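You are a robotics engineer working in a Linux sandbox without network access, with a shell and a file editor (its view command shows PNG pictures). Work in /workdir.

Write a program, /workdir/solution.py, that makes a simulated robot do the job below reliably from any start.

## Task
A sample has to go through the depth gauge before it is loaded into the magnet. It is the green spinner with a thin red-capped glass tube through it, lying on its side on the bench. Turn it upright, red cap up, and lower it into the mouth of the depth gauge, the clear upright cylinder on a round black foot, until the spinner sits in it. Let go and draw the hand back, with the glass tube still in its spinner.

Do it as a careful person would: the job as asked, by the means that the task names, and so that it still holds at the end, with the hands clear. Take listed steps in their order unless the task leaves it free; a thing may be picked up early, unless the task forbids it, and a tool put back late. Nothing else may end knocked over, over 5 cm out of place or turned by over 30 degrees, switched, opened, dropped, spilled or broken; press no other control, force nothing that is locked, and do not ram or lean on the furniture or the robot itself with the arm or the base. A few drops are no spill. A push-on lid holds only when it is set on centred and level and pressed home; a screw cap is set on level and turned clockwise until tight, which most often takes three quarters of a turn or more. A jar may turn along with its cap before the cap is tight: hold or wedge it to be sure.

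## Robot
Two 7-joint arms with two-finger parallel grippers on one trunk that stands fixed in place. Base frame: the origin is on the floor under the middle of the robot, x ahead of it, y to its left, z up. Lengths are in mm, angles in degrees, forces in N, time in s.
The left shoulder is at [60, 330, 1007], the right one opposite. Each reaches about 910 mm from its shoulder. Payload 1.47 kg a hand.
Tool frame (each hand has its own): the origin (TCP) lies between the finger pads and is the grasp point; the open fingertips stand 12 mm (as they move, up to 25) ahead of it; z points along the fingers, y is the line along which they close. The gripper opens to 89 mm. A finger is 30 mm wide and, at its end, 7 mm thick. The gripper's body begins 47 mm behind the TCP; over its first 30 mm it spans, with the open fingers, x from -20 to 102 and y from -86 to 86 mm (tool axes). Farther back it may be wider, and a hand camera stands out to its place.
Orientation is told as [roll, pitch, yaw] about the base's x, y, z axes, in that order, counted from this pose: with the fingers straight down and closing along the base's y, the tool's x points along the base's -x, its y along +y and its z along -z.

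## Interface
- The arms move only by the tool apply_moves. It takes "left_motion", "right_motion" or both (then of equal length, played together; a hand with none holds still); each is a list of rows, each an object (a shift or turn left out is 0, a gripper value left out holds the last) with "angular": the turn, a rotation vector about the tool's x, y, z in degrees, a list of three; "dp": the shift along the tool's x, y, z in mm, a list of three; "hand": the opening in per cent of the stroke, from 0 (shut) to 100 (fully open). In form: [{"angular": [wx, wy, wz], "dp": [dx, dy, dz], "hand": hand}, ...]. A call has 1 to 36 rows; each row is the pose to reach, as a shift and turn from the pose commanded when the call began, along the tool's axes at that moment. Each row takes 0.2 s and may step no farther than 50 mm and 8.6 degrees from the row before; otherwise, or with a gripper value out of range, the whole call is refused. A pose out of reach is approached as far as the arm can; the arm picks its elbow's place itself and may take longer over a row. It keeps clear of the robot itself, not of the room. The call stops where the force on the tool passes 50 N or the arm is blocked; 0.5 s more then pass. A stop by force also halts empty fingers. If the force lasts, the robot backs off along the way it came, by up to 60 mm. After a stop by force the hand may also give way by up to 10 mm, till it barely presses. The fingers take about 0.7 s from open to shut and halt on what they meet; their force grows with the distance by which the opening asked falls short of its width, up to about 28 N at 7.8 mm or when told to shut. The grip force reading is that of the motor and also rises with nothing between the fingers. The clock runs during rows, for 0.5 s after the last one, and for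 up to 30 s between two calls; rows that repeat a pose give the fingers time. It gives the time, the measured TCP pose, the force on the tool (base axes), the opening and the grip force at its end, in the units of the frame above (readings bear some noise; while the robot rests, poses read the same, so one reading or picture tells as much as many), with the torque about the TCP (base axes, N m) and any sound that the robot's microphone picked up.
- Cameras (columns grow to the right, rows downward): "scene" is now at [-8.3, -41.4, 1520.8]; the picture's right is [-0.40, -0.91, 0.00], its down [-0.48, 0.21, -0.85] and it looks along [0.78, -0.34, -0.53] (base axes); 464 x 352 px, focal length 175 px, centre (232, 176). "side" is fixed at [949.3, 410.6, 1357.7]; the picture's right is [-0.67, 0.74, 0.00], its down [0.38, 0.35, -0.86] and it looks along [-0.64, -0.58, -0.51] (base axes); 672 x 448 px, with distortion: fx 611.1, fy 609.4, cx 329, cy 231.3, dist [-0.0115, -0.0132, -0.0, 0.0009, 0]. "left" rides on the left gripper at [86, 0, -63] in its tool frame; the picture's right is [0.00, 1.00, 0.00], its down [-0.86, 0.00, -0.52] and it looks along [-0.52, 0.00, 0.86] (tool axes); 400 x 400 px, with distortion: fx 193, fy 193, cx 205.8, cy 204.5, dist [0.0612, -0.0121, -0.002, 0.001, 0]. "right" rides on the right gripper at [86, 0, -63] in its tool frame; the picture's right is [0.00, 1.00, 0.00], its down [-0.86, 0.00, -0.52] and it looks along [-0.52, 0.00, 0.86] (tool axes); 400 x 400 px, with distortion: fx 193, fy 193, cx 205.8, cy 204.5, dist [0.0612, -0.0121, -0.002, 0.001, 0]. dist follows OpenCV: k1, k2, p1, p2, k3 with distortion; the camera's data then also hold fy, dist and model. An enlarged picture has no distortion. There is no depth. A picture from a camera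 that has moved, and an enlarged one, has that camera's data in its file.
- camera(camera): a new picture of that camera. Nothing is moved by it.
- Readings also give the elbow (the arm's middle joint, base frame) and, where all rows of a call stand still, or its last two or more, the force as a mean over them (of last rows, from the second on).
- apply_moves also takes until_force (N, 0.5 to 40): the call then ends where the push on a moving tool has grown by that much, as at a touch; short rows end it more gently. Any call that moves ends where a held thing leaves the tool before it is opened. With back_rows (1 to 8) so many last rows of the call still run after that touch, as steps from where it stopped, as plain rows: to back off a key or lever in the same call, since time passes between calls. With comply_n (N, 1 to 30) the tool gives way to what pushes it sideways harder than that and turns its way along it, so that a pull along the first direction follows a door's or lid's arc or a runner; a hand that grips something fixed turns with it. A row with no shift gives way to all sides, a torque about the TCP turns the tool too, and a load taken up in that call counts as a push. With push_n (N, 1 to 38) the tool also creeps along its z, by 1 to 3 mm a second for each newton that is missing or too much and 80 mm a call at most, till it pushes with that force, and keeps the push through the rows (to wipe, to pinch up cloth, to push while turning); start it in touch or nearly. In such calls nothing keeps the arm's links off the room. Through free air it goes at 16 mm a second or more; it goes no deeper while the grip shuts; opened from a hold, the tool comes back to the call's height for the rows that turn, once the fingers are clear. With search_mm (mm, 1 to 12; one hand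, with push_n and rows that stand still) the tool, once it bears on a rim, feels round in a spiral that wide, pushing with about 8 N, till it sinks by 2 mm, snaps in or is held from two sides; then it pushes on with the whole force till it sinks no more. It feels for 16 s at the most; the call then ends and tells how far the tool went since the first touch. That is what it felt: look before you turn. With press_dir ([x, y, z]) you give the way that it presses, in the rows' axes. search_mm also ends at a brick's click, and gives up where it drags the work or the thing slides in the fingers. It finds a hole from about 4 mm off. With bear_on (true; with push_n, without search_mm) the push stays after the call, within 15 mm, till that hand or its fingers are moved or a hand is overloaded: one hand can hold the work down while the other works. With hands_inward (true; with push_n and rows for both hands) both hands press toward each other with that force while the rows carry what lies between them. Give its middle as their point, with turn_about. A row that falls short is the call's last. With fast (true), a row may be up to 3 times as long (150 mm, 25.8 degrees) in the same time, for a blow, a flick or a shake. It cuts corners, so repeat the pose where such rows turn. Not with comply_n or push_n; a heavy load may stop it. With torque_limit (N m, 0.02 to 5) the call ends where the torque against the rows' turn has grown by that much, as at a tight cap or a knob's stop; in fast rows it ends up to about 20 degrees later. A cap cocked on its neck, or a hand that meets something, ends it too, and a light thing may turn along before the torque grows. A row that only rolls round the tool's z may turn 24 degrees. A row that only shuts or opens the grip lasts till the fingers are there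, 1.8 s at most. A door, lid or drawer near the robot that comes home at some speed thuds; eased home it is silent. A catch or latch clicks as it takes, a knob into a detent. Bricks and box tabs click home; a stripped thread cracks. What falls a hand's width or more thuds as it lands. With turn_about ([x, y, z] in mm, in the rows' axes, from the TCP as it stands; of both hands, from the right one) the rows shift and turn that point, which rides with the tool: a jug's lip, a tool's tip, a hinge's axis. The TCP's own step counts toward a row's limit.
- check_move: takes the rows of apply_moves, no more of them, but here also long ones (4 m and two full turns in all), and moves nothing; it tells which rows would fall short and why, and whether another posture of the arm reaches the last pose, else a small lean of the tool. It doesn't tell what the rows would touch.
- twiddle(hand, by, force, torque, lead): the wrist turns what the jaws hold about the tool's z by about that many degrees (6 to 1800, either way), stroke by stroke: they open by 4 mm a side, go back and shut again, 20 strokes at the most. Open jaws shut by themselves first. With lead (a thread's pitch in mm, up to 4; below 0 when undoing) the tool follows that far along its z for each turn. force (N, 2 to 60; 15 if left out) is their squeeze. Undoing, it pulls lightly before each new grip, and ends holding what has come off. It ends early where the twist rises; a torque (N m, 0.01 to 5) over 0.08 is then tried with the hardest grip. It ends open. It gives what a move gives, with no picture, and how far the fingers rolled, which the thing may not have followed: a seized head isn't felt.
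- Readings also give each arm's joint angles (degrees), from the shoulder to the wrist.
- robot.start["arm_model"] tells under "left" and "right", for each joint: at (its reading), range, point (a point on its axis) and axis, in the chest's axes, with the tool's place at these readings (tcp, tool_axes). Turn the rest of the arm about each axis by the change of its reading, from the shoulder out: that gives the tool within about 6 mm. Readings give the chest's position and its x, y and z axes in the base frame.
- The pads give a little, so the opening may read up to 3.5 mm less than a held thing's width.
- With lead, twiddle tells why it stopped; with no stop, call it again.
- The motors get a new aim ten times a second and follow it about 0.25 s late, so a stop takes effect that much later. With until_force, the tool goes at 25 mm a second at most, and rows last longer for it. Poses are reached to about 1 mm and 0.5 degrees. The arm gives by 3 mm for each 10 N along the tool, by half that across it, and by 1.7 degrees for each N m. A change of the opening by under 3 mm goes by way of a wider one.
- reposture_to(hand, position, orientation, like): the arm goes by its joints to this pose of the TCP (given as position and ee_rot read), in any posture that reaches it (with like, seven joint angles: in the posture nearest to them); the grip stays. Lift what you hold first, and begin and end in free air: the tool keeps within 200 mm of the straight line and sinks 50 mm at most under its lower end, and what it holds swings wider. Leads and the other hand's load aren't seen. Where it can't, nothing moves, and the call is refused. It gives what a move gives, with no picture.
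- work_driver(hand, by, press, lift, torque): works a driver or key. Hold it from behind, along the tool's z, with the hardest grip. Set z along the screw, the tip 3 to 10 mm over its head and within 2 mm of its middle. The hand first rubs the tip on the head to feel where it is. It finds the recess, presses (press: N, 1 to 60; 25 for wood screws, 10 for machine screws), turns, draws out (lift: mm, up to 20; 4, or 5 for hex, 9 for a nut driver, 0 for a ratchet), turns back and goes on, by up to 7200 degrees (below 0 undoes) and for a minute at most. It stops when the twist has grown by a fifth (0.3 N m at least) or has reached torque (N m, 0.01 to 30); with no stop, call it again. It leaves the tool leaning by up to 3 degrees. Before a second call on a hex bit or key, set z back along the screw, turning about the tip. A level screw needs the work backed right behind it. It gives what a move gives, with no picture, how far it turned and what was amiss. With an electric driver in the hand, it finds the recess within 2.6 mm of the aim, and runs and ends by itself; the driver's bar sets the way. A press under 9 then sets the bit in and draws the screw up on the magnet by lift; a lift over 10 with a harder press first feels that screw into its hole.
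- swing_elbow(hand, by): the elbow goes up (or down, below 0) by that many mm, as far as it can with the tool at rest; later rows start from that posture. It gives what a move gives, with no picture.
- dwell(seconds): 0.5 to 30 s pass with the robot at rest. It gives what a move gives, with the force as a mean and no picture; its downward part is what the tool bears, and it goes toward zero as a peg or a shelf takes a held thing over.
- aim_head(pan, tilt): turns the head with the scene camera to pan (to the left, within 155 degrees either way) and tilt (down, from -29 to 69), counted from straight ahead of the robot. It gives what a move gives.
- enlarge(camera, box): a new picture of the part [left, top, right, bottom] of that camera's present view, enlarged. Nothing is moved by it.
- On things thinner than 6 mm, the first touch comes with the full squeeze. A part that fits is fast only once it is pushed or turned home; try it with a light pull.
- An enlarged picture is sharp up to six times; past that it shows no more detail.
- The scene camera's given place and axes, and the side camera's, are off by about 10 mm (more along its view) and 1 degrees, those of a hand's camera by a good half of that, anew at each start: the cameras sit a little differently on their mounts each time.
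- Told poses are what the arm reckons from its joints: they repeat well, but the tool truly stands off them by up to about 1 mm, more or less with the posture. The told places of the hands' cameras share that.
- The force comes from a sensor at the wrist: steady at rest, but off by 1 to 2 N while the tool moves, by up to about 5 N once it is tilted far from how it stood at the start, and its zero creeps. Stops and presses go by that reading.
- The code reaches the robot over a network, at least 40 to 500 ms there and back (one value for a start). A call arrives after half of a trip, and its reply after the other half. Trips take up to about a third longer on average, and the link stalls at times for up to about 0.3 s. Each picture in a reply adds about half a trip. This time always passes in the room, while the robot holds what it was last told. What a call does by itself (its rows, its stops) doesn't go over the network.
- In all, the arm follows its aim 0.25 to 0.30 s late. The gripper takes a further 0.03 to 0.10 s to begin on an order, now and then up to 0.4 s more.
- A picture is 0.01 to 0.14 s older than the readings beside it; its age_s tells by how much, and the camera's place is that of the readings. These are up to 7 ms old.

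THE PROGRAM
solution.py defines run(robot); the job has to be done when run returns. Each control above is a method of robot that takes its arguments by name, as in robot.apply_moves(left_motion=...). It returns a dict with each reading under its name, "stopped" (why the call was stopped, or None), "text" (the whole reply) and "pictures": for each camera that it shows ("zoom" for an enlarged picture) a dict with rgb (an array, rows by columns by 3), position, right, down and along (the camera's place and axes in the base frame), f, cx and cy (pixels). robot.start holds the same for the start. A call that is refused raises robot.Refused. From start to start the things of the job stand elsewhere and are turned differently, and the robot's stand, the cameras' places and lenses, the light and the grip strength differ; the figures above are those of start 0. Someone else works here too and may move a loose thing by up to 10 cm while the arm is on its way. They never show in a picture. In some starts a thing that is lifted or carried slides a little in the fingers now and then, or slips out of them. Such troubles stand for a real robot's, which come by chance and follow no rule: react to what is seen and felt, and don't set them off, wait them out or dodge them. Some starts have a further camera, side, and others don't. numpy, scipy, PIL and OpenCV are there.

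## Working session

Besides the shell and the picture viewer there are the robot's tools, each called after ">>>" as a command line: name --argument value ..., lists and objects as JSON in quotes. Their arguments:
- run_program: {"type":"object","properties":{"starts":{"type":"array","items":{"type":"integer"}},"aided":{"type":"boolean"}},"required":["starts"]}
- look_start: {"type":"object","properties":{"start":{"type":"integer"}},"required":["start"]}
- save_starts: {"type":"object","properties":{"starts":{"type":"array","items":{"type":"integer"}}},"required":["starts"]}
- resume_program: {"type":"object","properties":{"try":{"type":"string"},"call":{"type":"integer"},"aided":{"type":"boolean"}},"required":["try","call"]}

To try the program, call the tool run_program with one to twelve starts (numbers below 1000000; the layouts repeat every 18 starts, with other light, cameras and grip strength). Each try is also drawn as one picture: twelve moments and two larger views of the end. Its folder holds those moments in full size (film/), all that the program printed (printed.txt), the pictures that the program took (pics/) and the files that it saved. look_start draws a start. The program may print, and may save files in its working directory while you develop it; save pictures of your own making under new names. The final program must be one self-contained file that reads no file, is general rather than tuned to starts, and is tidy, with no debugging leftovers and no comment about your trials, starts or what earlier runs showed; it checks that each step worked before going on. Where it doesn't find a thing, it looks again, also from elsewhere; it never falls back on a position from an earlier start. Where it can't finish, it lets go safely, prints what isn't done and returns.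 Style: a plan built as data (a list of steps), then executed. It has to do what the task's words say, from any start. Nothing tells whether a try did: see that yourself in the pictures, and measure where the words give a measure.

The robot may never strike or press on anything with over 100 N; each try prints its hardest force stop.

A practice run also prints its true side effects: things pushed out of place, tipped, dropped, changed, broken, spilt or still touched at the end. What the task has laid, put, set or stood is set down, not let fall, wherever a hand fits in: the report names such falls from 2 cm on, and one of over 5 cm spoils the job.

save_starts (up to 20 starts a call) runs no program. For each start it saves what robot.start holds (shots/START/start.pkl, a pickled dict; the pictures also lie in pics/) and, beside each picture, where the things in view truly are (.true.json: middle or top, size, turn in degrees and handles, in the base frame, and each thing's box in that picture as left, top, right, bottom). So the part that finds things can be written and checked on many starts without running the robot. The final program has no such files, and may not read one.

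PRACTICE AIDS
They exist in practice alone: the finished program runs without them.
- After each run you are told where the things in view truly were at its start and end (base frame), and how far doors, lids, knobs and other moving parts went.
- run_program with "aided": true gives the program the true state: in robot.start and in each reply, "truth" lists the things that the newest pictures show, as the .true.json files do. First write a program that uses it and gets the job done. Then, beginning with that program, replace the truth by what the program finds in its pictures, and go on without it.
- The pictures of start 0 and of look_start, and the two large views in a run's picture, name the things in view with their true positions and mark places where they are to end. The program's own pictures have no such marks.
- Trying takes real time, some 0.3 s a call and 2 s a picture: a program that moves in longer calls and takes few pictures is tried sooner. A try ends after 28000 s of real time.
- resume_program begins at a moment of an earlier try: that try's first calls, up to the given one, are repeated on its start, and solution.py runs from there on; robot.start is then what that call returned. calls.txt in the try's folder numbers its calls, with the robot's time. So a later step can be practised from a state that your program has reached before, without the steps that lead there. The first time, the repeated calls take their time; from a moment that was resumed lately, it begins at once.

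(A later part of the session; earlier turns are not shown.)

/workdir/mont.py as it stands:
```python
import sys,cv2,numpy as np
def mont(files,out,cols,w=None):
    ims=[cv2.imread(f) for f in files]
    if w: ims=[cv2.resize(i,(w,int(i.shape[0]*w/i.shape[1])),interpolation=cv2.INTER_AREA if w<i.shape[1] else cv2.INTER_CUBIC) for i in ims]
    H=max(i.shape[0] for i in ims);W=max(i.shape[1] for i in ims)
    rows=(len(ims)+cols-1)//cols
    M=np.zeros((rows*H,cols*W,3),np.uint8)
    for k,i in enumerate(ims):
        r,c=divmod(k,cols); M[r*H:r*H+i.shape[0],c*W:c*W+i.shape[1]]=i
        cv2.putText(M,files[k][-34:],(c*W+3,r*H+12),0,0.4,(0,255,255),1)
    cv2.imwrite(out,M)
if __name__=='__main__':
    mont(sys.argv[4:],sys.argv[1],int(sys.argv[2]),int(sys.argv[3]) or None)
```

>>> run_program --starts '[1]' --aided true

```text
start 1: the program ran to its end; ended at 11 s after 15 calls; force stops 0; side effects: none; picture: runs/002_start1/film.png
truly, at the start (base frame, mm): loaded spinner middle [643.0, 15.0, 811.0], turned -11.0 degrees; depth gauge top [830.0, 99.0, 881.0], turned -90.0 degrees; tube cap middle [650.0, -56.0, 817.0], turned -11.0 degrees; mounted red-capped tube middle [641.0, 30.0, 810.0], turned -11.0 degrees
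truly, at the end (base frame, mm): loaded spinner middle [643.0, 15.0, 811.0], turned -11.0 degrees; depth gauge top [830.0, 99.0, 881.0], turned -90.0 degrees; depth gauge middle [830.0, 99.0, 865.0], turned -90.0 degrees; vial cap middle [835.0, -86.0, 861.0], turned -90.0 degrees; mounted red-capped tube middle [641.0, 30.0, 810.0], turned -11.0 degrees; tube cap middle [650.0, -56.0, 817.0], turned -11.0 degrees; sample vial middle [835.0, -86.0, 834.0], turned -90.0 degrees; vial cap middle [885.0, -86.0, 861.0], turned -90.0 degrees; vial cap middle [835.0, -132.0, 861.0], turned -90.0 degrees; sample vial middle [885.0, -86.0, 834.0], turned -90.0 degrees; sample vial middle [835.0, -132.0, 834.0], turned -90.0 degrees; vial cap middle [885.0, -132.0, 861.0], turned -90.0 degrees; vial cap middle [835.0, -178.0, 861.0], turned -90.0 degrees; sample vial middle [835.0, -178.0, 834.0], turned -90.0 degrees; vial rack middle [860.0, -155.0, 812.0], turned -90.0 degrees; bare spinner middle [820.0, 264.0, 843.0], turned -30.0 degrees
{'position': array([ 649.8, -478.6, 1553.6]), 'right': array([0.9934, 0.1143, 0.    ]), 'down': array([ 0.0805, -0.6995, -0.7101]), 'along': array([-0.0812,  0.7054, -0.7041]), 'f': 2270.5, 'cx': 209.7, 'cy': -248.5, 'age_s': 0.071, 'rgb': (448, 672, 3)}
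{'position': array([ 649.8, -478.6, 1553.6]), 'right': array([0.9934, 0.1143, 0.    ]), 'down': array([ 0.0805, -0.6995, -0.7101]), 'along': array([-0.0812,  0.7054, -0.7041]), 'f': 2270.5, 'cx': -296.2, 'cy': -32.7, 'age_s': 0.076, 'rgb': (448, 672, 3)}
3.72 times; it has an f, cx and cy of its own
go right [600   0 920] err [-0.1  0.4 -0.8] 0.42 None [] [48.6, 25.2, -17.0, 97.3, -3.3, 44.8, -143.8] 2.9
time_s: 2.9
left_position: [336.3, 200.9, 1120.3]
left_ee_rot: [0.0, 0.0, 0.0]
left_contact_force: [-0.2, 0.4, -0.4]
left_ft_torque: [-0.05, -0.04, 0.0]
left_finger_gap: 88.9
left_gripper_force: 0.1
left_joint angles: [66.1, -37.9, -26.2, 120.5, -15.8, 94.3, -136.4]
left_elbow: [23.1, 470.0, 1267.1]
right_position: [599.9, 0.4, 919.2]
right_ee_rot: [-0.3, -16.6, -0.2]
right_contact_force: [-0.3, 0.2, -0.1]
right_ft_torque: [-0.03, -0.04, -0.01]
right_finger_gap: 88.9
right_gripper_force: 0.1
right_joint angles: [48.6, 25.2, -17.0, 97.3, -3.3, 44.8, -143.8]
right_elbow: [184.0, -213.0, 1251.0]
right joints allow a turn about the tool's z of: [350.0, -40.0]
chest position: [0.1, -0.1, 1006.9]
chest axes: [[1.0, 0.0001, 0.0], [-0.0001, 1.0, 0.0], [0.0, 0.0, 1.0]]
head pan, tilt: [4.8, 42.4]
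taken
{'position': array([4.992e+02, 8.000e-01, 9.544e+02]), 'right': array([ 0.004 ,  1.    , -0.0032]), 'down': array([ 6.705e-01, -2.000e-04,  7.418e-01]), 'along': array([ 0.7418, -0.0051, -0.6705]), 'f': 648.0, 'cx': 153.3, 'cy': 230.9, 'age_s': 0.042, 'rgb': (400, 400, 3)}
go right [740  30 960] err [-0.2  0.9  1. ] 0.5 None [] [18.3, 37.4, 8.8, 94.8, -16.8, -7.4, -170.9] 5.7
go left [580 210 980] err [-32.8  -2.4  19. ] 10.87 None [] [107.3, -115.7, -62.6, 134.1, -92.1, 78.2, -175.3] 9.6
{'position': array([  -7.9,    7.9, 1502.6]), 'right': array([ 0.0836, -0.9965,  0.    ]), 'down': array([-0.6719, -0.0564, -0.7385]), 'along': array([ 0.7359,  0.0618, -0.6743]), 'f': 1197.1, 'cx': 261.3, 'cy': 287.5, 'age_s': 0.023, 'rgb': (352, 464, 3)}
```

```bash
cd /workdir; ls -R runs/002_start1; cat runs/002_start1/calls.txt; python3 mont.py tmp/m1.png 3 0 runs/002_start1/pics/*zoom.png
```

```text
runs/002_start1:
calls.txt
film
film.png
log.pkl
pics
printed.txt
solution.py

runs/002_start1/film:
00_0s.png
01_0s.png
02_6s.png
03_6s.png
04_6s.png
05_6s.png
06_10s.png
07_10s.png
08_10s.png
09_10s.png
10_11s.png
11_11s.png

runs/002_start1/pics:
000_left.json
000_left.png
000_right.json
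000_right.png
000_scene.json
000_scene.png
000_side.json
000_side.png
001_zoom.json
001_zoom.png
002_zoom.json
002_zoom.png
004_right.json
004_right.png
005_zoom.json
005_zoom.png
008_right.json
008_right.png
009_zoom.json
009_zoom.png
010_zoom.json
010_zoom.png
012_left.json
012_left.png
013_zoom.json
013_zoom.png
014_side.json
014_side.png
015_scene.json
015_scene.png
016_zoom.json
016_zoom.png
1 0.1 s enlarge
2 0.4 s enlarge
3 2.9 s apply_moves
4 3.1 s camera
5 3.4 s enlarge
6 5.7 s apply_moves
7 5.9 s camera
8 6.2 s enlarge
9 6.4 s enlarge
10 9.6 s apply_moves
11 9.7 s camera
12 10.0 s enlarge
13 10.2 s camera
14 10.5 s camera
15 10.8 s enlarge
```

View /workdir/tmp/m1.png

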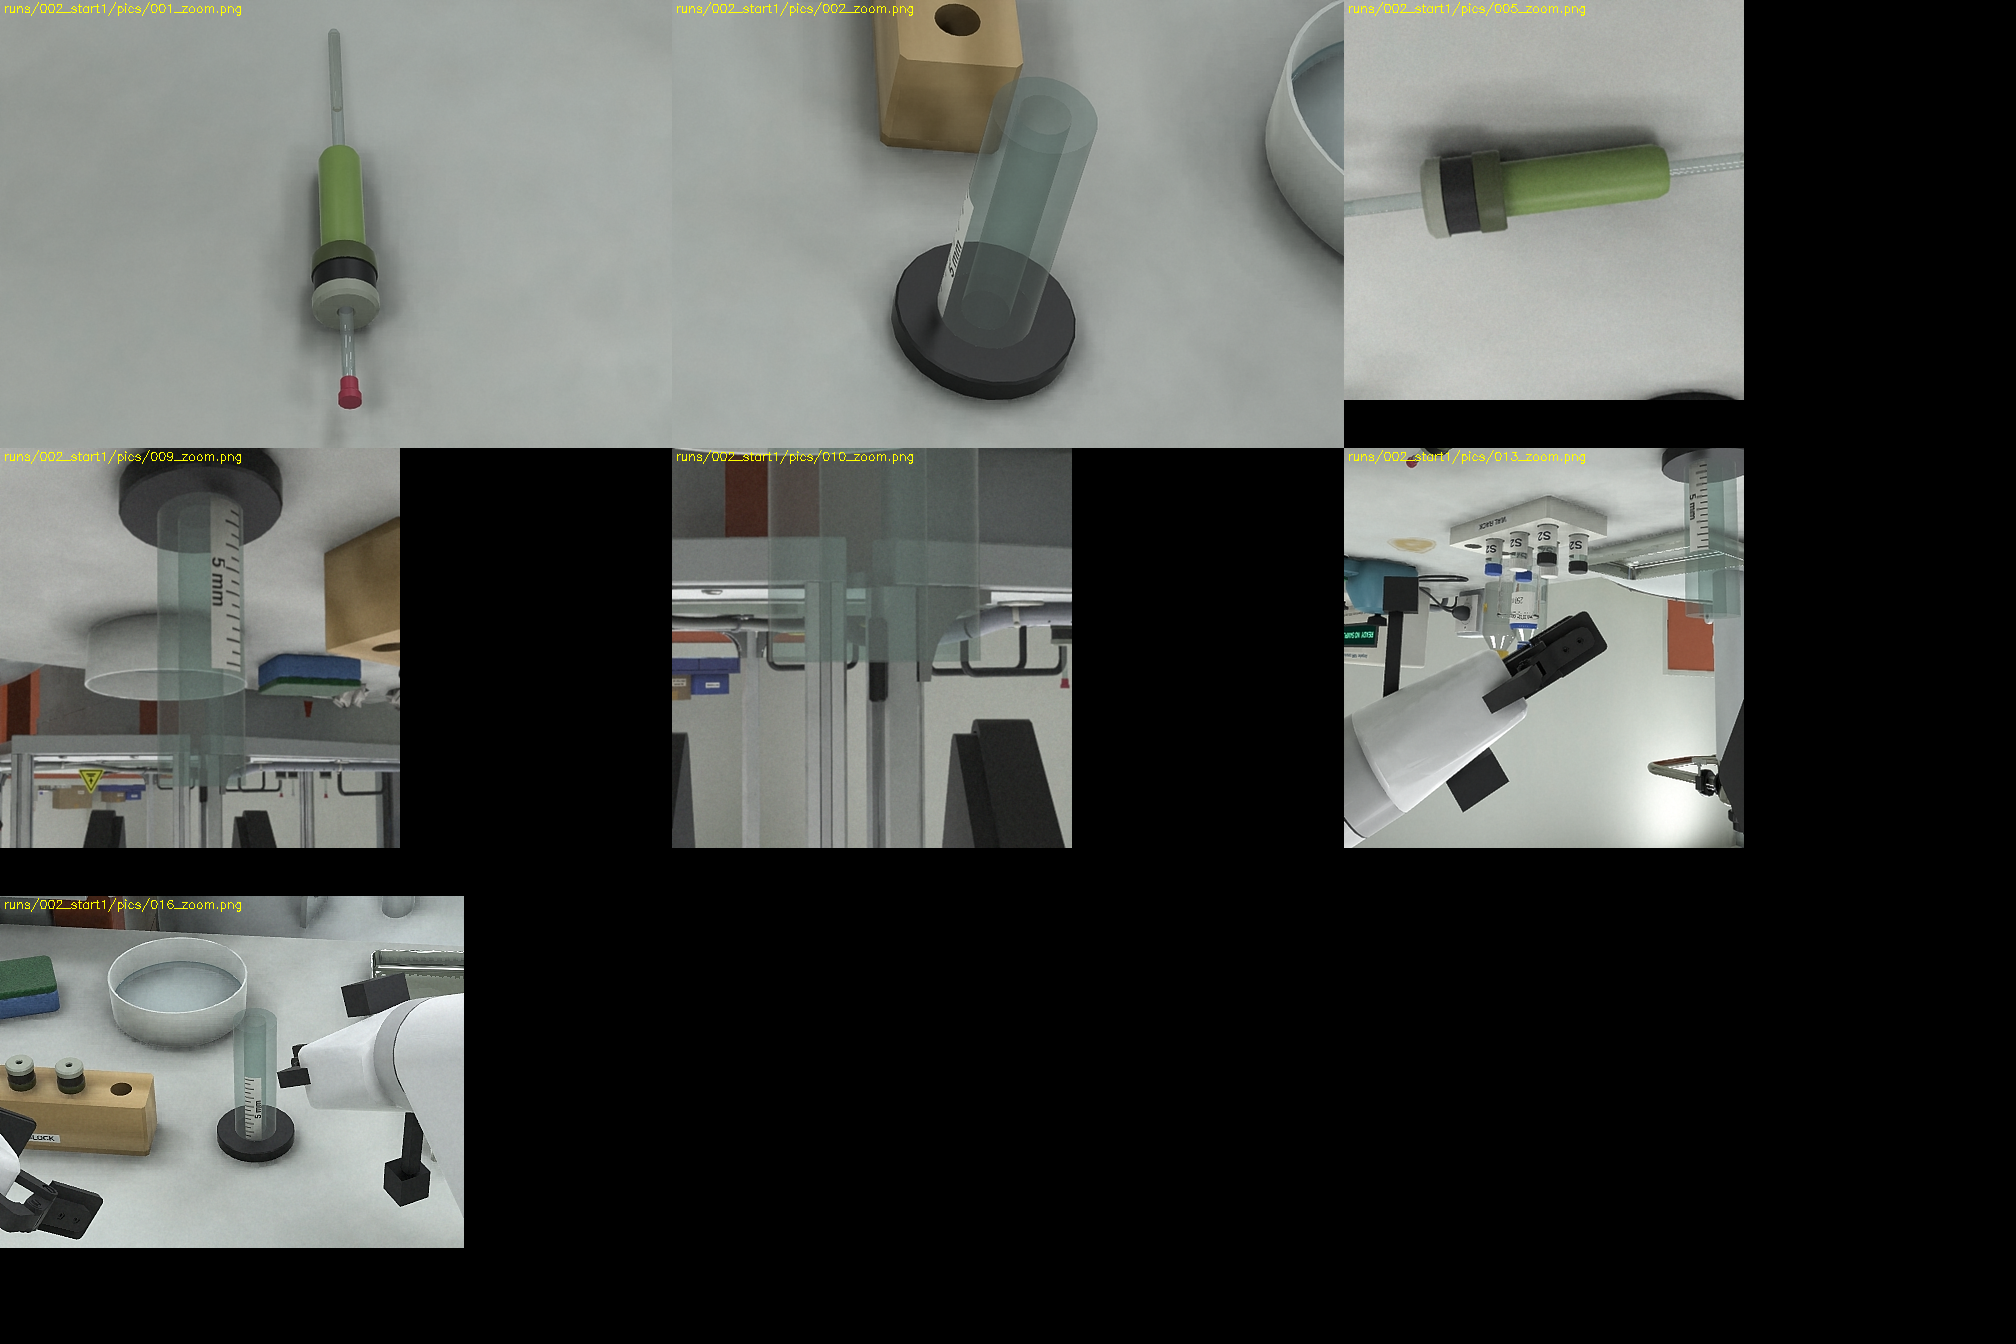

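View /workdir/runs/002_start1/film.png

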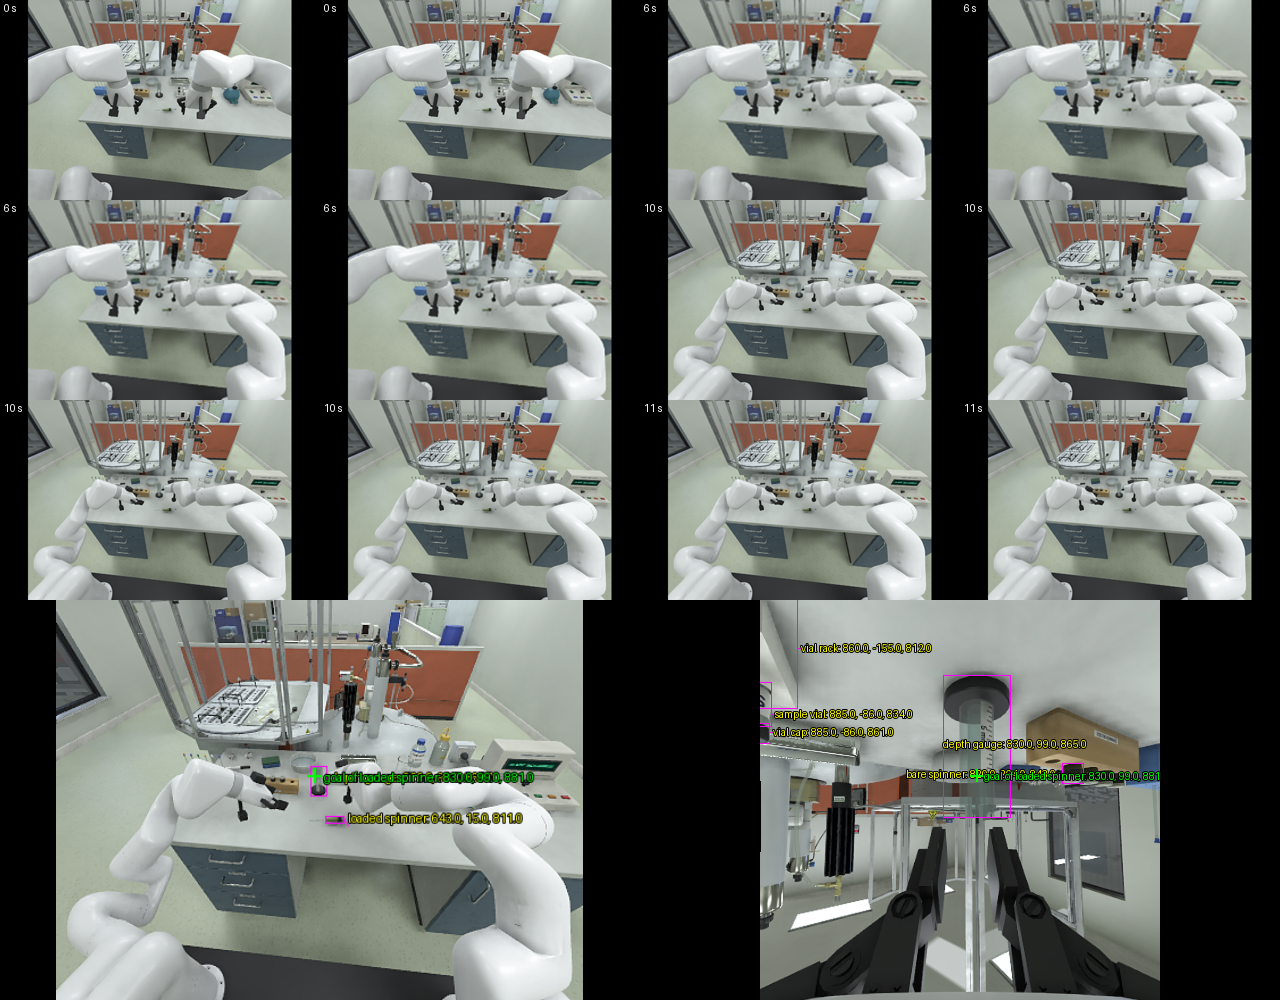

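```bash
cd /workdir; cat > lib1.py <<'E'
import numpy as np, cv2, pickle, time
from scipy.spatial.transform import Rotation as Rot
R0=np.diag([-1.,1.,-1.]); RD=np.diag([1.,-1.,-1.]); UP=np.array([0,0,1.])
SH={'left':np.array([60,330,1007.]),'right':np.array([60,-330,1007.])}
def unit(v):
    v=np.asarray(v,float); return v/np.linalg.norm(v)
def rot_of(rpy): return Rot.from_euler('xyz',rpy,degrees=True).as_matrix()@R0
def att(psi,phi,rho=0): return Rot.from_euler('ZXY',[psi,rho,-phi],degrees=True).as_matrix()@RD
def angles(R,h,p):
    psi,rho,phi=Rot.from_matrix(R@RD).as_euler('ZXY',degrees=True)
    d=p-SH[h]; out=np.degrees(np.arctan2(d[1],d[0]))
    return np.array([out+(psi-out+180)%360-180,-phi,rho])
class B:
    def __init__(s,robot): s.r=robot; s.s=robot.start; s.log=[]; s.truth={}; s.note(s.s)
    def note(s,o):
        t=o.get('truth')
        if t is None: return
        if isinstance(t,dict): t=t['things']
        for x in t:
            if 'centre' in x:
                if x['name']=='tube cap' and x['centre'][1]>300: continue
                s.truth[x['name']]=np.array(x['centre'])
            elif x['name']=='depth gauge': s.truth['goal']=np.array(x['top'])
    def pose(s,h): return np.array(s.s[h+'_position']),rot_of(s.s[h+'_ee_rot'])
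    def call(s,name,**k):
        o=getattr(s.r,name)(**k)
        if 'left_position' in o: s.s=o
        s.note(o)
        return o
    def rows(s,h,p,R,step=40,turn=8,pivot=(0,0,0)):
        p0,Ra=s.pose(h); p=np.array(p,float); pivot=np.array(pivot,float)
        if R is None: R=Ra
        a0=angles(Ra,h,p0); a1=angles(R,h,p)
        for n in range(1,200):
            Rs=[att(*(a0+(a1-a0)*i/n)) for i in range(n+1)]
            Ps=[p0+Ra@pivot+(p+R@pivot-p0-Ra@pivot)*i/n-Rs[i]@pivot for i in range(n+1)]
            if all(np.linalg.norm(Ps[i+1]-Ps[i])<=step and np.degrees(Rot.from_matrix(Rs[i].T@Rs[i+1]).magnitude())<=turn for i in range(n)): break
        return list(zip(Ps,Rs))
    def go(s,h,p,R=None,hand=None,step=40,turn=8,pivot=(0,0,0),**k):
        path=s.rows(h,p,R,step,turn,pivot)
        for i in range(0,len(path)-1,36):
            p0,Ra=path[i]
            rows=[{'dp':list(Ra.T@(q-p0)),'angular':list(Rot.from_matrix(Ra.T@Q).as_rotvec(degrees=True))} for q,Q in path[i+1:i+37]]
            if hand is not None:
                for r in rows: r['hand']=hand
            o=s.call('apply_moves',**{h+'_motion':rows},**k)
        p1,R1=s.pose(h)
        print('go',h,np.round(p,1),'err',np.round(p1-p,1),np.round(Rot.from_matrix(R1@path[-1][1].T).as_rotvec(degrees=True),2),o['stopped'],o[h+'_joint angles'],o['time_s'],'F',o[h+'_contact_force'],'gap',o[h+'_finger_gap'],o[h+'_gripper_force'],[l for l in o['text'].split('\n') if not l.startswith(('left','right','chest','head','time'))])
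        return o
    def cam(s,c,tag=''):
        o=s.call('camera',camera=c); s.log.append((tag,c,None,o,{k:v for k,v in s.s.items() if k!='pictures'},dict(s.truth))); return o['pictures'][c]
    def zoom(s,c,box,tag=''):
        o=s.call('enlarge',camera=c,box=[int(b) for b in box]); s.log.append((tag,c,box,o,{k:v for k,v in s.s.items() if k!='pictures'},dict(s.truth))); return o['pictures']['zoom']
    def zoomon(s,cn,c,pts,m,tag):
        u=np.array([proj(c,P) for P in pts]); d=min((P-c['position'])@c['along'] for P in pts)
        if d<10: return
        mm=m*c['f']/d; H,W=c['rgb'].shape[:2]
        lo=np.maximum(u.min(0)-mm,0); hi=np.minimum(u.max(0)+mm,[W,H])
        if (hi-lo).min()<15: return
        return s.zoom(cn,[*lo,*hi],tag)
    def save(s): pickle.dump(s.log,open('log.pkl','wb'))
def proj(c,P):
    d=np.asarray(P,float)-c['position']; z=d@c['along']
    x=np.array([d@c['right'],d@c['down']])/z
    if 'dist' in c:
        r=min(x@x,2.5); x=x*(1+c['dist'][0]*r+c['dist'][1]*r*r)
    return np.array([c['cx'],c['cy']])+c['f']*x
E
cat lib1.py > solution.py; cat >> solution.py <<'E'
def run(robot):
    b=B(robot)
    try: job(b)
    finally: b.save()
def job(b):
    h='right'
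    for k,sg in(('left',1),('right',-1)):
        b.go(k,[380,sg*330,1150],att(-sg*90,0))
    o=b.call('aim_head',pan=0,tilt=43); print(list(o['pictures']))
    c=b.cam('scene','head'); print(b.log[-1][3].keys())
    def both(cn,tag):
        c=b.cam(cn,tag)
        S=b.truth['loaded spinner']; G=b.truth['goal']-[0,0,81]
        a=unit(b.truth['tube cap']-b.truth['mounted red-capped tube']) if 'tube cap' in b.truth and 'mounted red-capped tube' in b.truth else np.array([0,-1,0])
        b.zoomon(cn,c,[S-40*a,S+76*a],12,tag+'_spinner'); b.zoomon(cn,c,[G+[x,y,0] for x in(-36,36) for y in (-36,36)]+([G+[0,0,131]] if cn=='scene' else []),8,tag+'_gauge')
        S=b.truth['loaded spinner']; G=b.truth['goal']-[0,0,81]
        a=unit(b.truth['tube cap']-b.truth['mounted red-capped tube']) if 'tube cap' in b.truth and 'mounted red-capped tube' in b.truth else np.array([0,-1,0])
        p,R=b.pose(h)
        print(tag,'S',S,'a',a.round(3),'G',G,'in tool',(R.T@(S-p)).round(1),(R.T@a).round(3))
        return S,a,G
    S,a,G=both('scene','head')
    M=(S+G)/2
    def look(target,psi,phi,d):
        R=att(psi,phi); cam=target-d*(R@[-0.516,0,0.857]); b.go(h,cam-R@[86,0,-63],R)
    look(M,40,60,340); S,a,G=both(h,'look1')
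    look(M,-30,35,320); S,a,G=both(h,'look2')
    def grasp(S,a):
        th=np.radians(17); u=unit(UP-a*a[2]); z=-np.sin(th)*a-np.cos(th)*u; x=np.cos(th)*a-np.sin(th)*u
        R=np.column_stack([x,np.cross(z,x),z])
        p=S+16*a-R@[-15,0,24.85]
        low=(p+R@[15,0,24.85])[2]
        return p+u*(802-low),R
    p,R=grasp(S,a)
    b.go(h,p+[0,0,150],att(angles(R,h,p)[0],10),hand=50); S,a,G=both(h,'look3')
    p,R=grasp(S,a)
    b.go(h,p-50*R[:,2],R); S,a,G=both(h,'pre')
    p,R=grasp(S,a)
    b.go(h,p-40*R[:,2],R)
    b.go(h,p,R,step=10,until_force=5)
    b.go(h,*b.pose(h),hand=16); b.call('dwell',seconds=0.5)
    S,a,G=both(h,'grip')
    p,R=b.pose(h); St=R.T@(S-p); St[1]=0; at=R.T@a
    b.go(h,p+[-5,0,40],R,step=10)
    S,a,G=both(h,'lift')
    d=G-SH[h]; psi=np.degrees(np.arctan2(d[1],d[0])); out=unit(d*[1,1,0])
    Rf=att(psi,73); at=Rf.T@UP; tip=St-105*at
    b.go(h,G-110*out+[0,0,40]-R@tip,R,step=20)
    b.go(h,G-110*out+[0,0,40]-Rf@tip,Rf,step=20,turn=6,pivot=tip)
    S,a,G=both(h,'upright')
    b.go(h,G-80*out+[0,0,146]-Rf@tip,Rf,step=20)
    S,a,G=both(h,'high')
    b.go(h,G+[0,0,146]-Rf@tip,Rf,step=20)
    b.go(h,G+[0,0,146]-Rf@tip,Rf,step=20)
    b.go(h,G+[0,0,146]-Rf@tip,Rf,step=20)
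    S,a,G=both(h,'over')
    if b.s[h+'_finger_gap']<19: return
    b.go(h,G+[0,0,70]-Rf@tip,Rf,step=10,until_force=4)
    b.go(h,G+[0,0,70]-Rf@tip,Rf,step=10)
    S,a,G=both(h,'mouth')
    b.go(h,G+[0,0,8]-Rf@tip,Rf,step=3,until_force=4)
    S,a,G=both(h,'seated')
    for cn in('scene','side'):
        if cn in b.r.start['pictures']: c=b.cam(cn); b.zoomon(cn,c,[G+[0,0,100],G+[0,0,190]],20,'seated')
    b.go(h,*b.pose(h),hand=60)
    p,R=b.pose(h); b.go(h,p-80*R[:,2],R,step=15)
    S,a,G=both(h,'end')
E
```

```text
(no output)
```

>>> run_program --starts '[0,1,5]' --aided true

```text
start 0: the program ran to its end; ended at 63 s after 65 calls; force stops 0; side effects: none; picture: runs/003_start0/film.png
truly, at the start (base frame, mm): loaded spinner middle [637.0, -36.0, 811.0], turned -1.0 degrees; depth gauge top [681.0, -10.0, 881.0], turned -90.0 degrees; bare spinner middle [636.0, 155.0, 843.0], turned -30.0 degrees; tube cap middle [641.0, -107.0, 817.0], turned -1.0 degrees; bare spinner middle [636.0, 200.0, 843.0], turned -49.0 degrees; bare spinner middle [636.0, 245.0, 843.0], turned -71.0 degrees; mounted red-capped tube middle [636.0, -20.0, 810.0], turned -1.0 degrees; tube cap middle [621.0, 416.0, 982.0], turned -90.0 degrees; spinner block middle [636.0, 200.0, 828.0], turned -90.0 degrees; depth gauge middle [681.0, -10.0, 865.0], turned -90.0 degrees; bare spinner middle [636.0, 290.0, 843.0], turned -90.0 degrees; tube cap middle [621.0, 448.0, 982.0], turned -90.0 degrees
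truly, at the end (base frame, mm): loaded spinner middle [681.0, -10.0, 918.0], turned 72.0 degrees; depth gauge top [681.0, -10.0, 881.0], turned -90.0 degrees; tube cap middle [681.0, -10.0, 989.0], turned 72.0 degrees; mounted red-capped tube middle [681.0, -10.0, 902.0], turned 72.0 degrees; depth gauge middle [681.0, -10.0, 865.0], turned -90.0 degrees; bare spinner middle [636.0, 155.0, 843.0], turned -30.0 degrees; vial cap middle [835.0, -136.0, 861.0], turned -90.0 degrees; bare spinner middle [636.0, 200.0, 843.0], turned -49.0 degrees; sample vial middle [835.0, -136.0, 834.0], turned -90.0 degrees; vial cap middle [835.0, -182.0, 861.0], turned -90.0 degrees; spinner block middle [636.0, 200.0, 828.0], turned -90.0 degrees; tube cap middle [621.0, 416.0, 982.0], turned -90.0 degrees; sample vial middle [835.0, -182.0, 834.0], turned -90.0 degrees; vial cap middle [835.0, -228.0, 861.0], turned -90.0 degrees; tube cap middle [621.0, 448.0, 982.0], turned -90.0 degrees; vial cap middle [885.0, -136.0, 861.0], turned -90.0 degrees
[]
upright S [583. -61. 944.] a [0.    0.011 1.   ] G [681. -10. 800.] in tool [-33.    1.3  25.9] [ 0.958 -0.01  -0.287]
go right [ 595.9  -53.8 1089.2] err [ 0.7 -0.6 -0.2] [ 0.01  0.12 -0.07] None [-64.1, -58.7, 77.3, 127.2, 132.2, 39.0, -83.8] 41.9 F [-2.3, -1.7, 0.4] gap 24.4 26.6 []
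high S [ 610.  -48. 1050.] a [0.    0.011 1.   ] G [681. -10. 800.] in tool [-32.9   0.5  25.7] [ 0.957 -0.011 -0.289]
go right [ 667.1  -17.2 1089.2] err [ 0.1  0.4 -0.1] [-0.06 -0.14  0.06] None [-80.2, -60.5, 87.0, 110.2, 132.7, 37.0, -79.6] 44.1 F [-2.2, -1.6, 0.2] gap 24.4 27.2 []
go right [ 667.1  -17.2 1089.2] err [ 0.1  0.3 -0.2] [-0.06 -0.26 -0.04] None [-80.2, -60.5, 86.9, 110.3, 132.9, 37.0, -79.8] 45.0 F [-2.3, -1.4, 0.2] gap 24.4 26.4 []
go right [ 667.1  -17.2 1089.2] err [-0.7 -0.9 -0.3] [-0.06  0.31 -0.08] None [-80.0, -60.1, 86.8, 110.5, 132.0, 37.1, -79.2] 45.9 F [-2.3, -1.4, 0.3] gap 24.4 26.9 []
over S [ 680.  -11. 1050.] a [0. 0. 1.] G [681. -10. 800.] in tool [-32.6  -0.   26.2] [ 0.955 -0.002 -0.297]
go right [ 667.1  -17.2 1013.2] err [-0.2  0.2 -0. ] [-0.09 -0.27  0.07] None [-81.6, -67.2, 92.3, 113.5, 146.3, 39.1, -86.8] 50.3 F [-2.4, -1.4, 0.3] gap 24.4 26.5 []
go right [ 667.1  -17.2 1013.2] err [-0.1  0.2  0.3] [-0.06  0.31  0.02] None [-81.7, -66.7, 92.4, 113.4, 145.3, 39.1, -86.2] 51.2 F [-2.3, -1.4, 0.5] gap 24.4 27.2 []
mouth S [681. -10. 975.] a [0. 0. 1.] G [681. -10. 800.] in tool [-32.1   0.3  26.4] [ 0.955 -0.002 -0.297]
go right [667.1 -17.2 951.2] err [0.4 0.3 5.3] [-0.06 -0.14  0.06] stopped in row 21 (right hand): the force on the tool changed by as much as was asked; the commanded pose now lies on the row's line, as far along as the tool got [-83.1, -71.9, 97.1, 114.3, 155.9, 40.4, -91.4] 57.1 F [-2.3, -1.7, 1.1] gap 24.4 26.8 ["stopped in row 21 (right hand): the force on the tool changed by as much as was asked; the commanded pose now lies on the row's line, as far along as the tool got"]
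seated S [682. -10. 918.] a [-0.011  0.     1.   ] G [681. -10. 800.] in tool [-32.2   0.4  26.5] [ 0.954 -0.003 -0.3  ]
go right [667.5 -16.9 956.5] err [0. 0. 0.] [-0.03 -0.01 -0.1 ] None [-83.0, -71.9, 97.1, 114.3, 155.8, 40.4, -91.4] 59.8 F [-2.3, -1.6, 0.3] gap 53.6 0.1 []
go right [599.4 -51.9 979.8] err [ 0.1 -0.2 -0.7] [-0.03 -0.01  0.  ] None [-69.1, -68.0, 89.9, 131.1, 153.4, 43.6, -93.3] 61.7 F [-2.4, -1.4, 0.3] gap 53.6 0.1 []
end S [681. -10. 918.] a [0. 0. 1.] G [681. -10. 800.] in tool [-31.8  -0.3 105.5] [ 0.957  0.003 -0.291]

start 1: the program ran to its end; ended at 43 s after 47 calls; force stops 0; side effects: none; picture: runs/003_start1/film.png
truly, at the start (base frame, mm): loaded spinner middle [643.0, 15.0, 811.0], turned -11.0 degrees; depth gauge top [830.0, 99.0, 881.0], turned -90.0 degrees; tube cap middle [650.0, -56.0, 817.0], turned -11.0 degrees; mounted red-capped tube middle [641.0, 30.0, 810.0], turned -11.0 degrees
truly, at the end (base frame, mm): loaded spinner middle [643.0, 15.0, 811.0], turned -11.0 degrees; depth gauge top [830.0, 99.0, 881.0], turned -90.0 degrees; depth gauge middle [830.0, 99.0, 865.0], turned -90.0 degrees; vial cap middle [835.0, -86.0, 861.0], turned -90.0 degrees; vial cap middle [835.0, -132.0, 861.0], turned -90.0 degrees; mounted red-capped tube middle [641.0, 30.0, 810.0], turned -11.0 degrees; vial cap middle [885.0, -86.0, 861.0], turned -90.0 degrees; tube cap middle [650.0, -56.0, 817.0], turned -11.0 degrees; sample vial middle [835.0, -86.0, 834.0], turned -90.0 degrees; vial cap middle [885.0, -132.0, 861.0], turned -90.0 degrees; vial cap middle [835.0, -178.0, 861.0], turned -90.0 degrees; sample vial middle [835.0, -132.0, 834.0], turned -90.0 degrees; sample vial middle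 [885.0, -86.0, 834.0], turned -90.0 degrees; bare spinner middle [820.0, 264.0, 843.0], turned -30.0 degrees; vial cap middle [885.0, -178.0, 861.0], turned -90.0 degrees; sample vial middle [885.0, -132.0, 834.0], turned -90.0 degrees
-31.7 878.3] err [ 35.5 108.1 140.3] [-40.68 -26.75  51.1 ] None [52.1, 70.4, -74.2, 18.2, 38.4, 87.1, 60.7] 19.4 F [0.4, -0.3, 0.5] gap 44.7 0.0 []
pre S [643.  15. 811.] a [ 0.104 -0.991  0.081] G [830.  99. 800.] in tool [-121.6   73.9  168. ] [0.525 0.81  0.262]
go right [647.7 -29.6 868.6] err [ 31.7  99.2 141. ] [-38.48 -24.3   48.52] None [54.2, 67.7, -65.5, 24.6, 30.9, 85.8, 62.7] 21.9 F [0.2, -0.2, 0.0] gap 44.7 0.0 []
go right [646.8 -21.  829.5] err [ 29.5  86.9 170.1] [-37.23 -22.41  47.07] None [52.2, 63.5, -45.1, 27.5, 12.2, 84.1, 67.6] 23.4 F [-0.3, -0.4, 0.2] gap 44.7 0.0 []
go right [676.3  65.9 999.6] err [ 0.1 -0.2 -0.1] [-0.  0.  0.] None [52.2, 63.6, -45.1, 27.5, 12.2, 84.1, 67.6] 24.5 F [-0.2, 0.0, -0.1] gap 14.0 0.0 []
grip S [643.  15. 811.] a [ 0.104 -0.991  0.081] G [830.  99. 800.] in tool [-92.5  61.6 164. ] [0.604 0.757 0.249]
go right [ 671.4   65.7 1039.5] err [  2.7  -1.  -33.6] [-0.07  0.05 -0.05] None [52.3, 63.0, -45.2, 27.5, 12.1, 84.7, 67.4] 27.6 F [0.3, 0.0, 0.0] gap 14.0 0.1 []
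lift S [643.  15. 811.] a [ 0.104 -0.991  0.081] G [830.  99. 800.] in tool [-94.5  59.2 170.3] [0.604 0.757 0.25 ]
go right [ 791.4    4.4 1104.8] err [-115.4   58.3  -96.8] [-0.  0.  0.] None [51.2, 63.6, -44.8, 25.5, 12.1, 85.5, 67.3] 29.3 F [0.1, 0.0, 0.4] gap 14.0 0.0 []
go right [ 620.6  -17.7 1081.4] err [-0.3 -0.1 -0.6] [ 0.02 -0.1  -0.12] None [89.2, 30.0, -79.3, 124.7, -37.6, -40.3, 55.8] 33.0 F [0.8, -0.9, 0.5] gap 14.0 0.0 []
upright S [643.  15. 811.] a [ 0.104 -0.991  0.081] G [830.  99. 800.] in tool [-247.7  -17.8  112.6] [-0.037  0.917 -0.396]
go right [ 646.8   -3.1 1187.4] err [ 0.   0.8 -0.9] [0.03 0.01 0.17] None [64.1, 10.7, -49.5, 103.8, -72.0, -16.7, 75.1] 36.4 F [0.8, -0.7, 0.7] gap 14.0 0.1 []
high S [643.  15. 811.] a [ 0.104 -0.991  0.081] G [830.  99. 800.] in tool [-357.6  -16.8  114.7] [-0.038  0.915 -0.401]
go right [ 716.7   35.8 1187.4] err [-0.5 -1.   1.2] [0.   0.12 0.17] None [50.2, 36.4, -50.7, 61.8, -105.6, -29.5, 130.2] 39.5 F [0.9, -0.7, 0.8] gap 14.0 0.1 []
go right [ 716.7   35.8 1187.4] err [ 0.1  0.4 -0.4] [ 0.03  0.13 -0.34] None [50.8, 36.8, -51.3, 61.8, -106.0, -29.0, 131.2] 41.2 F [0.5, -1.1, 0.7] gap 14.0 0.0 []
go right [ 716.7   35.8 1187.4] err [ 0.1  0.3 -0.4] [ 0.05 -0.43  0.1 ] None [50.0, 35.5, -49.0, 63.6, -104.6, -27.8, 127.5] 42.1 F [0.5, -1.0, 0.4] gap 14.0 0.0 []
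over S [643.  15. 811.] a [ 0.104 -0.991  0.081] G [830.  99. 800.] in tool [-381.6  -18.7   35.8] [-0.038  0.916 -0.399]

start 5: the program ran to its end; ended at 35 s after 47 calls; force stops 0; side effects: none; picture: runs/003_start5/film.png
truly, at the start (base frame, mm): loaded spinner middle [693.0, 65.0, 811.0], turned -11.0 degrees; depth gauge top [880.0, 48.0, 881.0], turned -90.0 degrees
truly, at the end (base frame, mm): loaded spinner middle [693.0, 65.0, 811.0], turned -11.0 degrees; depth gauge top [880.0, 48.0, 881.0], turned -90.0 degrees; vial cap middle [885.0, -36.0, 861.0], turned -90.0 degrees; vial cap middle [885.0, -82.0, 861.0], turned -90.0 degrees; depth gauge middle [880.0, 48.0, 865.0], turned -90.0 degrees; vial cap middle [935.0, -36.0, 861.0], turned -90.0 degrees; vial cap middle [885.0, -128.0, 861.0], turned -90.0 degrees; vial cap middle [935.0, -82.0, 861.0], turned -90.0 degrees; sample vial middle [885.0, -36.0, 834.0], turned -90.0 degrees; vial cap middle [935.0, -128.0, 861.0], turned -90.0 degrees; sample vial middle [885.0, -82.0, 834.0], turned -90.0 degrees; tube cap middle [700.0, -6.0, 817.0], turned -10.0 degrees; sample vial middle [935.0, -36.0, 834.0], turned -90.0 degrees; sample vial middle [935.0, -82.0, 834.0], turned -90.0 degrees; bare spinner middle [870.0, 213.0, 843.0], turned -30.0 degrees; mounted red-capped tube middle [691.0, 81.0, 810.0], turned -11.0 degrees
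go right [697.8  18.2 878.3] err [ 29.7  48.8 141.2] [-42.31 -32.02  57.96] None [50.6, 70.6, -70.0, 21.9, 34.7, 76.6, 52.3] 17.3 F [-0.1, -0.1, 0.2] gap 44.4 0.0 []
pre S [693.  65. 811.] a [ 0.103 -0.992  0.08 ] G [880.  48. 800.] in tool [-153.5   15.   144.5] [0.415 0.882 0.223]
go right [697.6  20.4 868.6] err [ 29.8  45.6 149.9] [-41.98 -31.88  57.61] None [49.7, 70.8, -69.7, 20.5, 34.8, 77.4, 52.8] 18.8 F [0.1, 0.1, 0.3] gap 44.4 0.0 []
go right [696.7  28.9 829.5] err [ 29.8  35.4 187.4] [-41.77 -31.42  57.38] None [50.0, 70.7, -69.6, 21.2, 34.8, 77.5, 52.9] 19.8 F [0.4, 0.0, -0.3] gap 44.4 0.0 []
go right [ 726.5   64.3 1016.9] err [-0.3  0.3  0.8] [0. 0. 0.] None [49.9, 70.7, -69.6, 21.0, 34.9, 77.6, 52.9] 21.0 F [-0.1, -0.1, -0.2] gap 14.4 0.0 []
grip S [693.  65. 811.] a [ 0.103 -0.992  0.08 ] G [880.  48. 800.] in tool [-150.3   13.2  145.3] [0.427 0.876 0.223]
go right [ 721.2   64.6 1057.8] err [  2.6  -0.3 -33.5] [0. 0. 0.] None [52.0, 65.7, -55.4, 27.8, 19.4, 73.8, 54.3] 23.6 F [-0.4, 0.3, 0.7] gap 14.4 0.0 []
lift S [693.  65. 811.] a [ 0.103 -0.992  0.08 ] G [880.  48. 800.] in tool [-152.6   12.   151.7] [0.427 0.876 0.223]
go right [ 864.4  -34.3 1132.2] err [-138.1   96.3 -105.7] [ 0.03 -0.12  0.06] None [49.5, 66.2, -52.0, 24.1, 16.6, 75.1, 55.0] 25.2 F [0.1, 0.3, 0.6] gap 14.4 0.1 []
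go right [ 693.9  -37.8 1131.2] err [-1.5  4.2 -0.4] [-0.35  0.05  0.3 ] None [34.3, 14.3, -12.2, 113.5, -9.1, -20.6, 10.4] 28.3 F [-0.6, 2.0, -0.1] gap 14.4 0.2 []
upright S [693.  65. 811.] a [ 0.103 -0.992  0.08 ] G [880.  48. 800.] in tool [-292.6  -90.7  134.8] [-0.025  0.942 -0.334]
go right [ 721.1  -25.2 1237.2] err [ 3.1 -5.4 -0.5] [0.15 0.39 0.01] None [12.1, 14.3, 11.7, 95.1, -15.0, -1.9, 12.1] 30.6 F [0.4, -0.1, -0.3] gap 14.4 0.0 []
high S [693.  65. 811.] a [ 0.103 -0.992  0.08 ] G [880.  48. 800.] in tool [-403.5  -97.7  137.9] [-0.015  0.943 -0.333]
go right [ 793.8    8.2 1237.2] err [-0.8  0.1  1.3] [ 0.15 -0.04 -0.47] None [18.5, 31.9, 7.6, 69.3, -16.4, 6.1, 12.7] 32.6 F [0.3, 0.4, 1.0] gap 14.4 0.1 []
go right [ 793.8    8.2 1237.2] err [ 0.  -0.  -0.8] [ 0.17 -0.03  0.13] None [17.5, 32.2, 9.0, 69.3, -16.0, 5.9, 11.6] 33.5 F [0.1, 0.2, 0.6] gap 14.4 0.0 []
go right [ 793.8    8.2 1237.2] err [-0.2  0.2  0.5] [ 0.15 -0.04  0.03] None [17.5, 32.2, 9.0, 69.2, -16.0, 6.0, 11.5] 34.3 F [0.3, 0.3, 0.5] gap 14.4 0.1 []
over S [693.  65. 811.] a [ 0.103 -0.992  0.08 ] G [880.  48. 800.] in tool [-428.1  -92.7   59.4] [-0.016  0.943 -0.332]
```

```bash
cd /workdir; head -22 runs/003_start0/printed.txt | cut -c1-260; echo; head -14 runs/003_start1/printed.txt| cut -c1-260
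```

```text
go left [ 380  330 1150] err [-0.3  0.2 -0.5] [-0.1  0.1  0.1] None [27.1, -30.1, -18.2, 112.9, -9.0, 95.9, -79.6] 3.0 F [0.3, -0.1, 0.0] gap 88.8 0.0 []
go right [ 380 -330 1150] err [-0.6  0.4  0.2] [-0.   0.2  0.1] None [29.8, -30.3, -19.8, 112.6, -9.8, 96.3, -78.6] 6.1 F [-0.1, 0.2, 0.0] gap 88.8 0.0 []
[]
dict_keys(['stopped', 'text', 'taken', 'truth', 'pictures'])
head S [637. -36. 811.] a [ 0.057 -0.995  0.08 ] G [681. -10. 800.] in tool [292.8 259.6 338.3] [-0.995  0.053 -0.08 ]
go right [ 541.7 -121.4  997.1] err [ 1.8 -1.1  0.7] [-0.06 -0.31 -0.33] None [76.2, -13.4, -49.4, 133.7, 123.3, 6.2, -138.5] 11.6 F [-1.6, -2.0, 0.3] gap 88.8 0.1 []
look1 S [637. -36. 811.] a [ 0.057 -0.995  0.08 ] G [681. -10. 800.] in tool [-98.9  -7.7 203.2] [-0.227  0.803 -0.551]
go right [ 610.2    5.2 1023.9] err [ 0.   0.  -0.6] [ 0. -0.  0.] None [-86.7, -65.8, 87.0, 83.5, 43.8, 68.1, 41.4] 17.1 F [-0.7, -0.3, 0.4] gap 88.8 0.0 []
look2 S [637. -36. 811.] a [ 0.057 -0.995  0.08 ] G [681. -10. 800.] in tool [-85.9  22.3 199. ] [0.494 0.833 0.248]
go right [639.1 -72.2 979.5] err [-0.5  0.1  0.5] [0.1  0.01 0.11] None [-118.9, -63.0, 96.8, 56.8, 53.7, 99.2, 88.8] 20.2 F [0.0, 0.5, -0.1] gap 44.8 0.1 []
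look3 S [637. -36. 811.] a [ 0.057 -0.995  0.08 ] G [681. -10. 800.] in tool [-64.6  -0.5 160.3] [0.996 0.002 0.092]
go right [639.7 -82.9 878.3] err [0.2 0.2 0.6] [-0.21  0.09 -0.27] None [-115.5, -60.6, 105.0, 82.3, 70.4, 84.3, 74.0] 22.2 F [-0.2, -0.2, 0.5] gap 44.8 0.0 []
pre S [637. -36. 811.] a [ 0.057 -0.995  0.08 ] G [681. -10. 800.] in tool [-31.4   0.3  76.3] [ 0.957 -0.005 -0.289]
go right [639.6 -80.8 868.6] err [-0.3  0.8 -0.9] [0.29 0.12 0.33] None [-115.4, -61.2, 105.8, 83.0, 71.3, 83.4, 73.0] 23.8 F [-0.1, -0.2, 0.0] gap 44.8 0.0 []
go right [639.1 -72.2 829.5] err [-0.3 -0.8  0.4] [-0.01 -0.    0.01] None [-115.0, -64.2, 108.1, 84.2, 73.8, 79.9, 72.6] 26.1 F [-0.2, -0.2, 0.0] gap 44.8 0.1 []
go right [638.8 -73.  829.9] err [ 0.1  0.2 -0.2] [-0. -0.  0.] None [-115.0, -64.2, 108.1, 84.2, 73.8, 79.8, 72.6] 27.4 F [0.0, -0.5, -0.1] gap 24.4 26.5 []
grip S [637. -36. 811.] a [ 0.057 -0.995  0.08 ] G [681. -10. 800.] in tool [-32.   -0.2  26.2] [ 0.956  0.    -0.292]
go right [633.9 -72.8 869.7] err [ 0.2  0.  -0.7] [-0. -0.  0.] None [-113.8, -61.0, 105.4, 84.0, 71.1, 82.8, 74.0] 30.9 F [-0.1, -0.2, -0.3] gap 24.4 27.1 []
lift S [632. -36. 851.] a [ 0.069 -0.994  0.08 ] G [681. -10. 800.] in tool [-32.1  -0.   25.5] [ 0.956 -0.011 -0.292]
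go right [ 591.4 -201.7  867.1] err [-0.1  0.2  1.1] [ 0.01 -0.1  -0.02] None [-110.5, -56.0, 98.3, 104.0, 68.7, 81.9, 56.9] 33.8 F [-0.4, -0.6, -0.3] gap 24.4 27.2 []
go right [569.3 -67.6 983.2] err [-0.3  0.8 -0.1] [-0.    0.    0.04] None [-62.6, -66.1, 86.8, 137.9, 152.6, 44.0, -94.8] 39.3 F [-2.6, -1.2, 0.0] gap 24.4 26.4 []
upright S [583. -61. 944.] a [0.    0.011 1.   ] G [681. -10. 800.] in tool [-33.    1.3  25.9] [ 0.958 -0.01  -0.287]

go left [ 380  330 1150] err [ 0.7  0.3 -0.2] [ 0.   0.1 -0.1] None [36.9, -31.8, -24.3, 112.5, -12.5, 96.8, -75.7] 3.1 F [-0.2, 0.3, -0.4] gap 88.9 0.1 []
go right [ 380 -330 1150] err [-0.4  0.   0.5] [ 0.3 -0.2 -0.2] None [26.5, -30.2, -17.8, 112.9, -8.7, 95.7, -79.8] 6.2 F [0.4, 0.9, -0.1] gap 88.9 0.0 []
[]
dict_keys(['stopped', 'text', 'taken', 'truth', 'pictures'])
head S [643.  15. 811.] a [ 0.104 -0.991  0.081] G [830.  99. 800.] in tool [344.  262.2 340.7] [-0.991  0.104 -0.082]
go right [619.2 -41.4 997.1] err [-0.6 -0.8 -1.1] [-0.17  0.12  0.01] None [44.6, 9.9, -15.5, 115.8, 115.5, 11.6, -119.1] 11.3 F [0.2, 0.1, 0.3] gap 88.9 0.0 []
look1 S [643.  15. 811.] a [ 0.104 -0.991  0.081] G [830.  99. 800.] in tool [-132.   -28.3  141. ] [-0.212  0.826 -0.522]
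go right [ 687.7   85.2 1023.9] err [-1.7 -4.8 -1.2] [-0.46 -0.66  2.04] None [55.0, 70.6, -79.0, 22.3, 41.7, 85.0, 57.9] 15.8 F [0.4, -0.5, -0.5] gap 88.9 0.1 []
look2 S [643.  15. 811.] a [ 0.104 -0.991  0.081] G [830.  99. 800.] in tool [-129.8   77.6  167.5] [0.498 0.827 0.261]
go right [646.8 -21.  979.5] err [38.1 99.8 41.9] [-21.89 -14.57  54.4 ] None [56.1, 69.6, -75.5, 24.8, 38.2, 84.1, 58.3] 17.6 F [0.0, -0.1, 0.5] gap 44.7 0.1 []
look3 S [643.  15. 811.] a [ 0.104 -0.991  0.081] G [830.  99. 800.] in tool [-126.6   76.1  168.2] [0.509 0.82  0.262]
go right [647.9 -31.7 878.3] err [ 35.5 108.1 140.3] [-40.68 -26.75  51.1 ] None [52.1, 70.4, -74.2, 18.2, 38.4, 87.1, 60.7] 19.4 F [0.4, -0.3, 0.5] gap 44.7 0.0 []
pre S [643.  15. 811.] a [ 0.104 -0.991  0.081] G [830.  99. 800.] in tool [-121.6   73.9  168. ] [0.525 0.81  0.262]
go right [647.7 -29.6 868.6] err [ 31.7  99.2 141. ] [-38.48 -24.3   48.52] None [54.2, 67.7, -65.5, 24.6, 30.9, 85.8, 62.7] 21.9 F [0.2, -0.2, 0.0] gap 44.7 0.0 []
```

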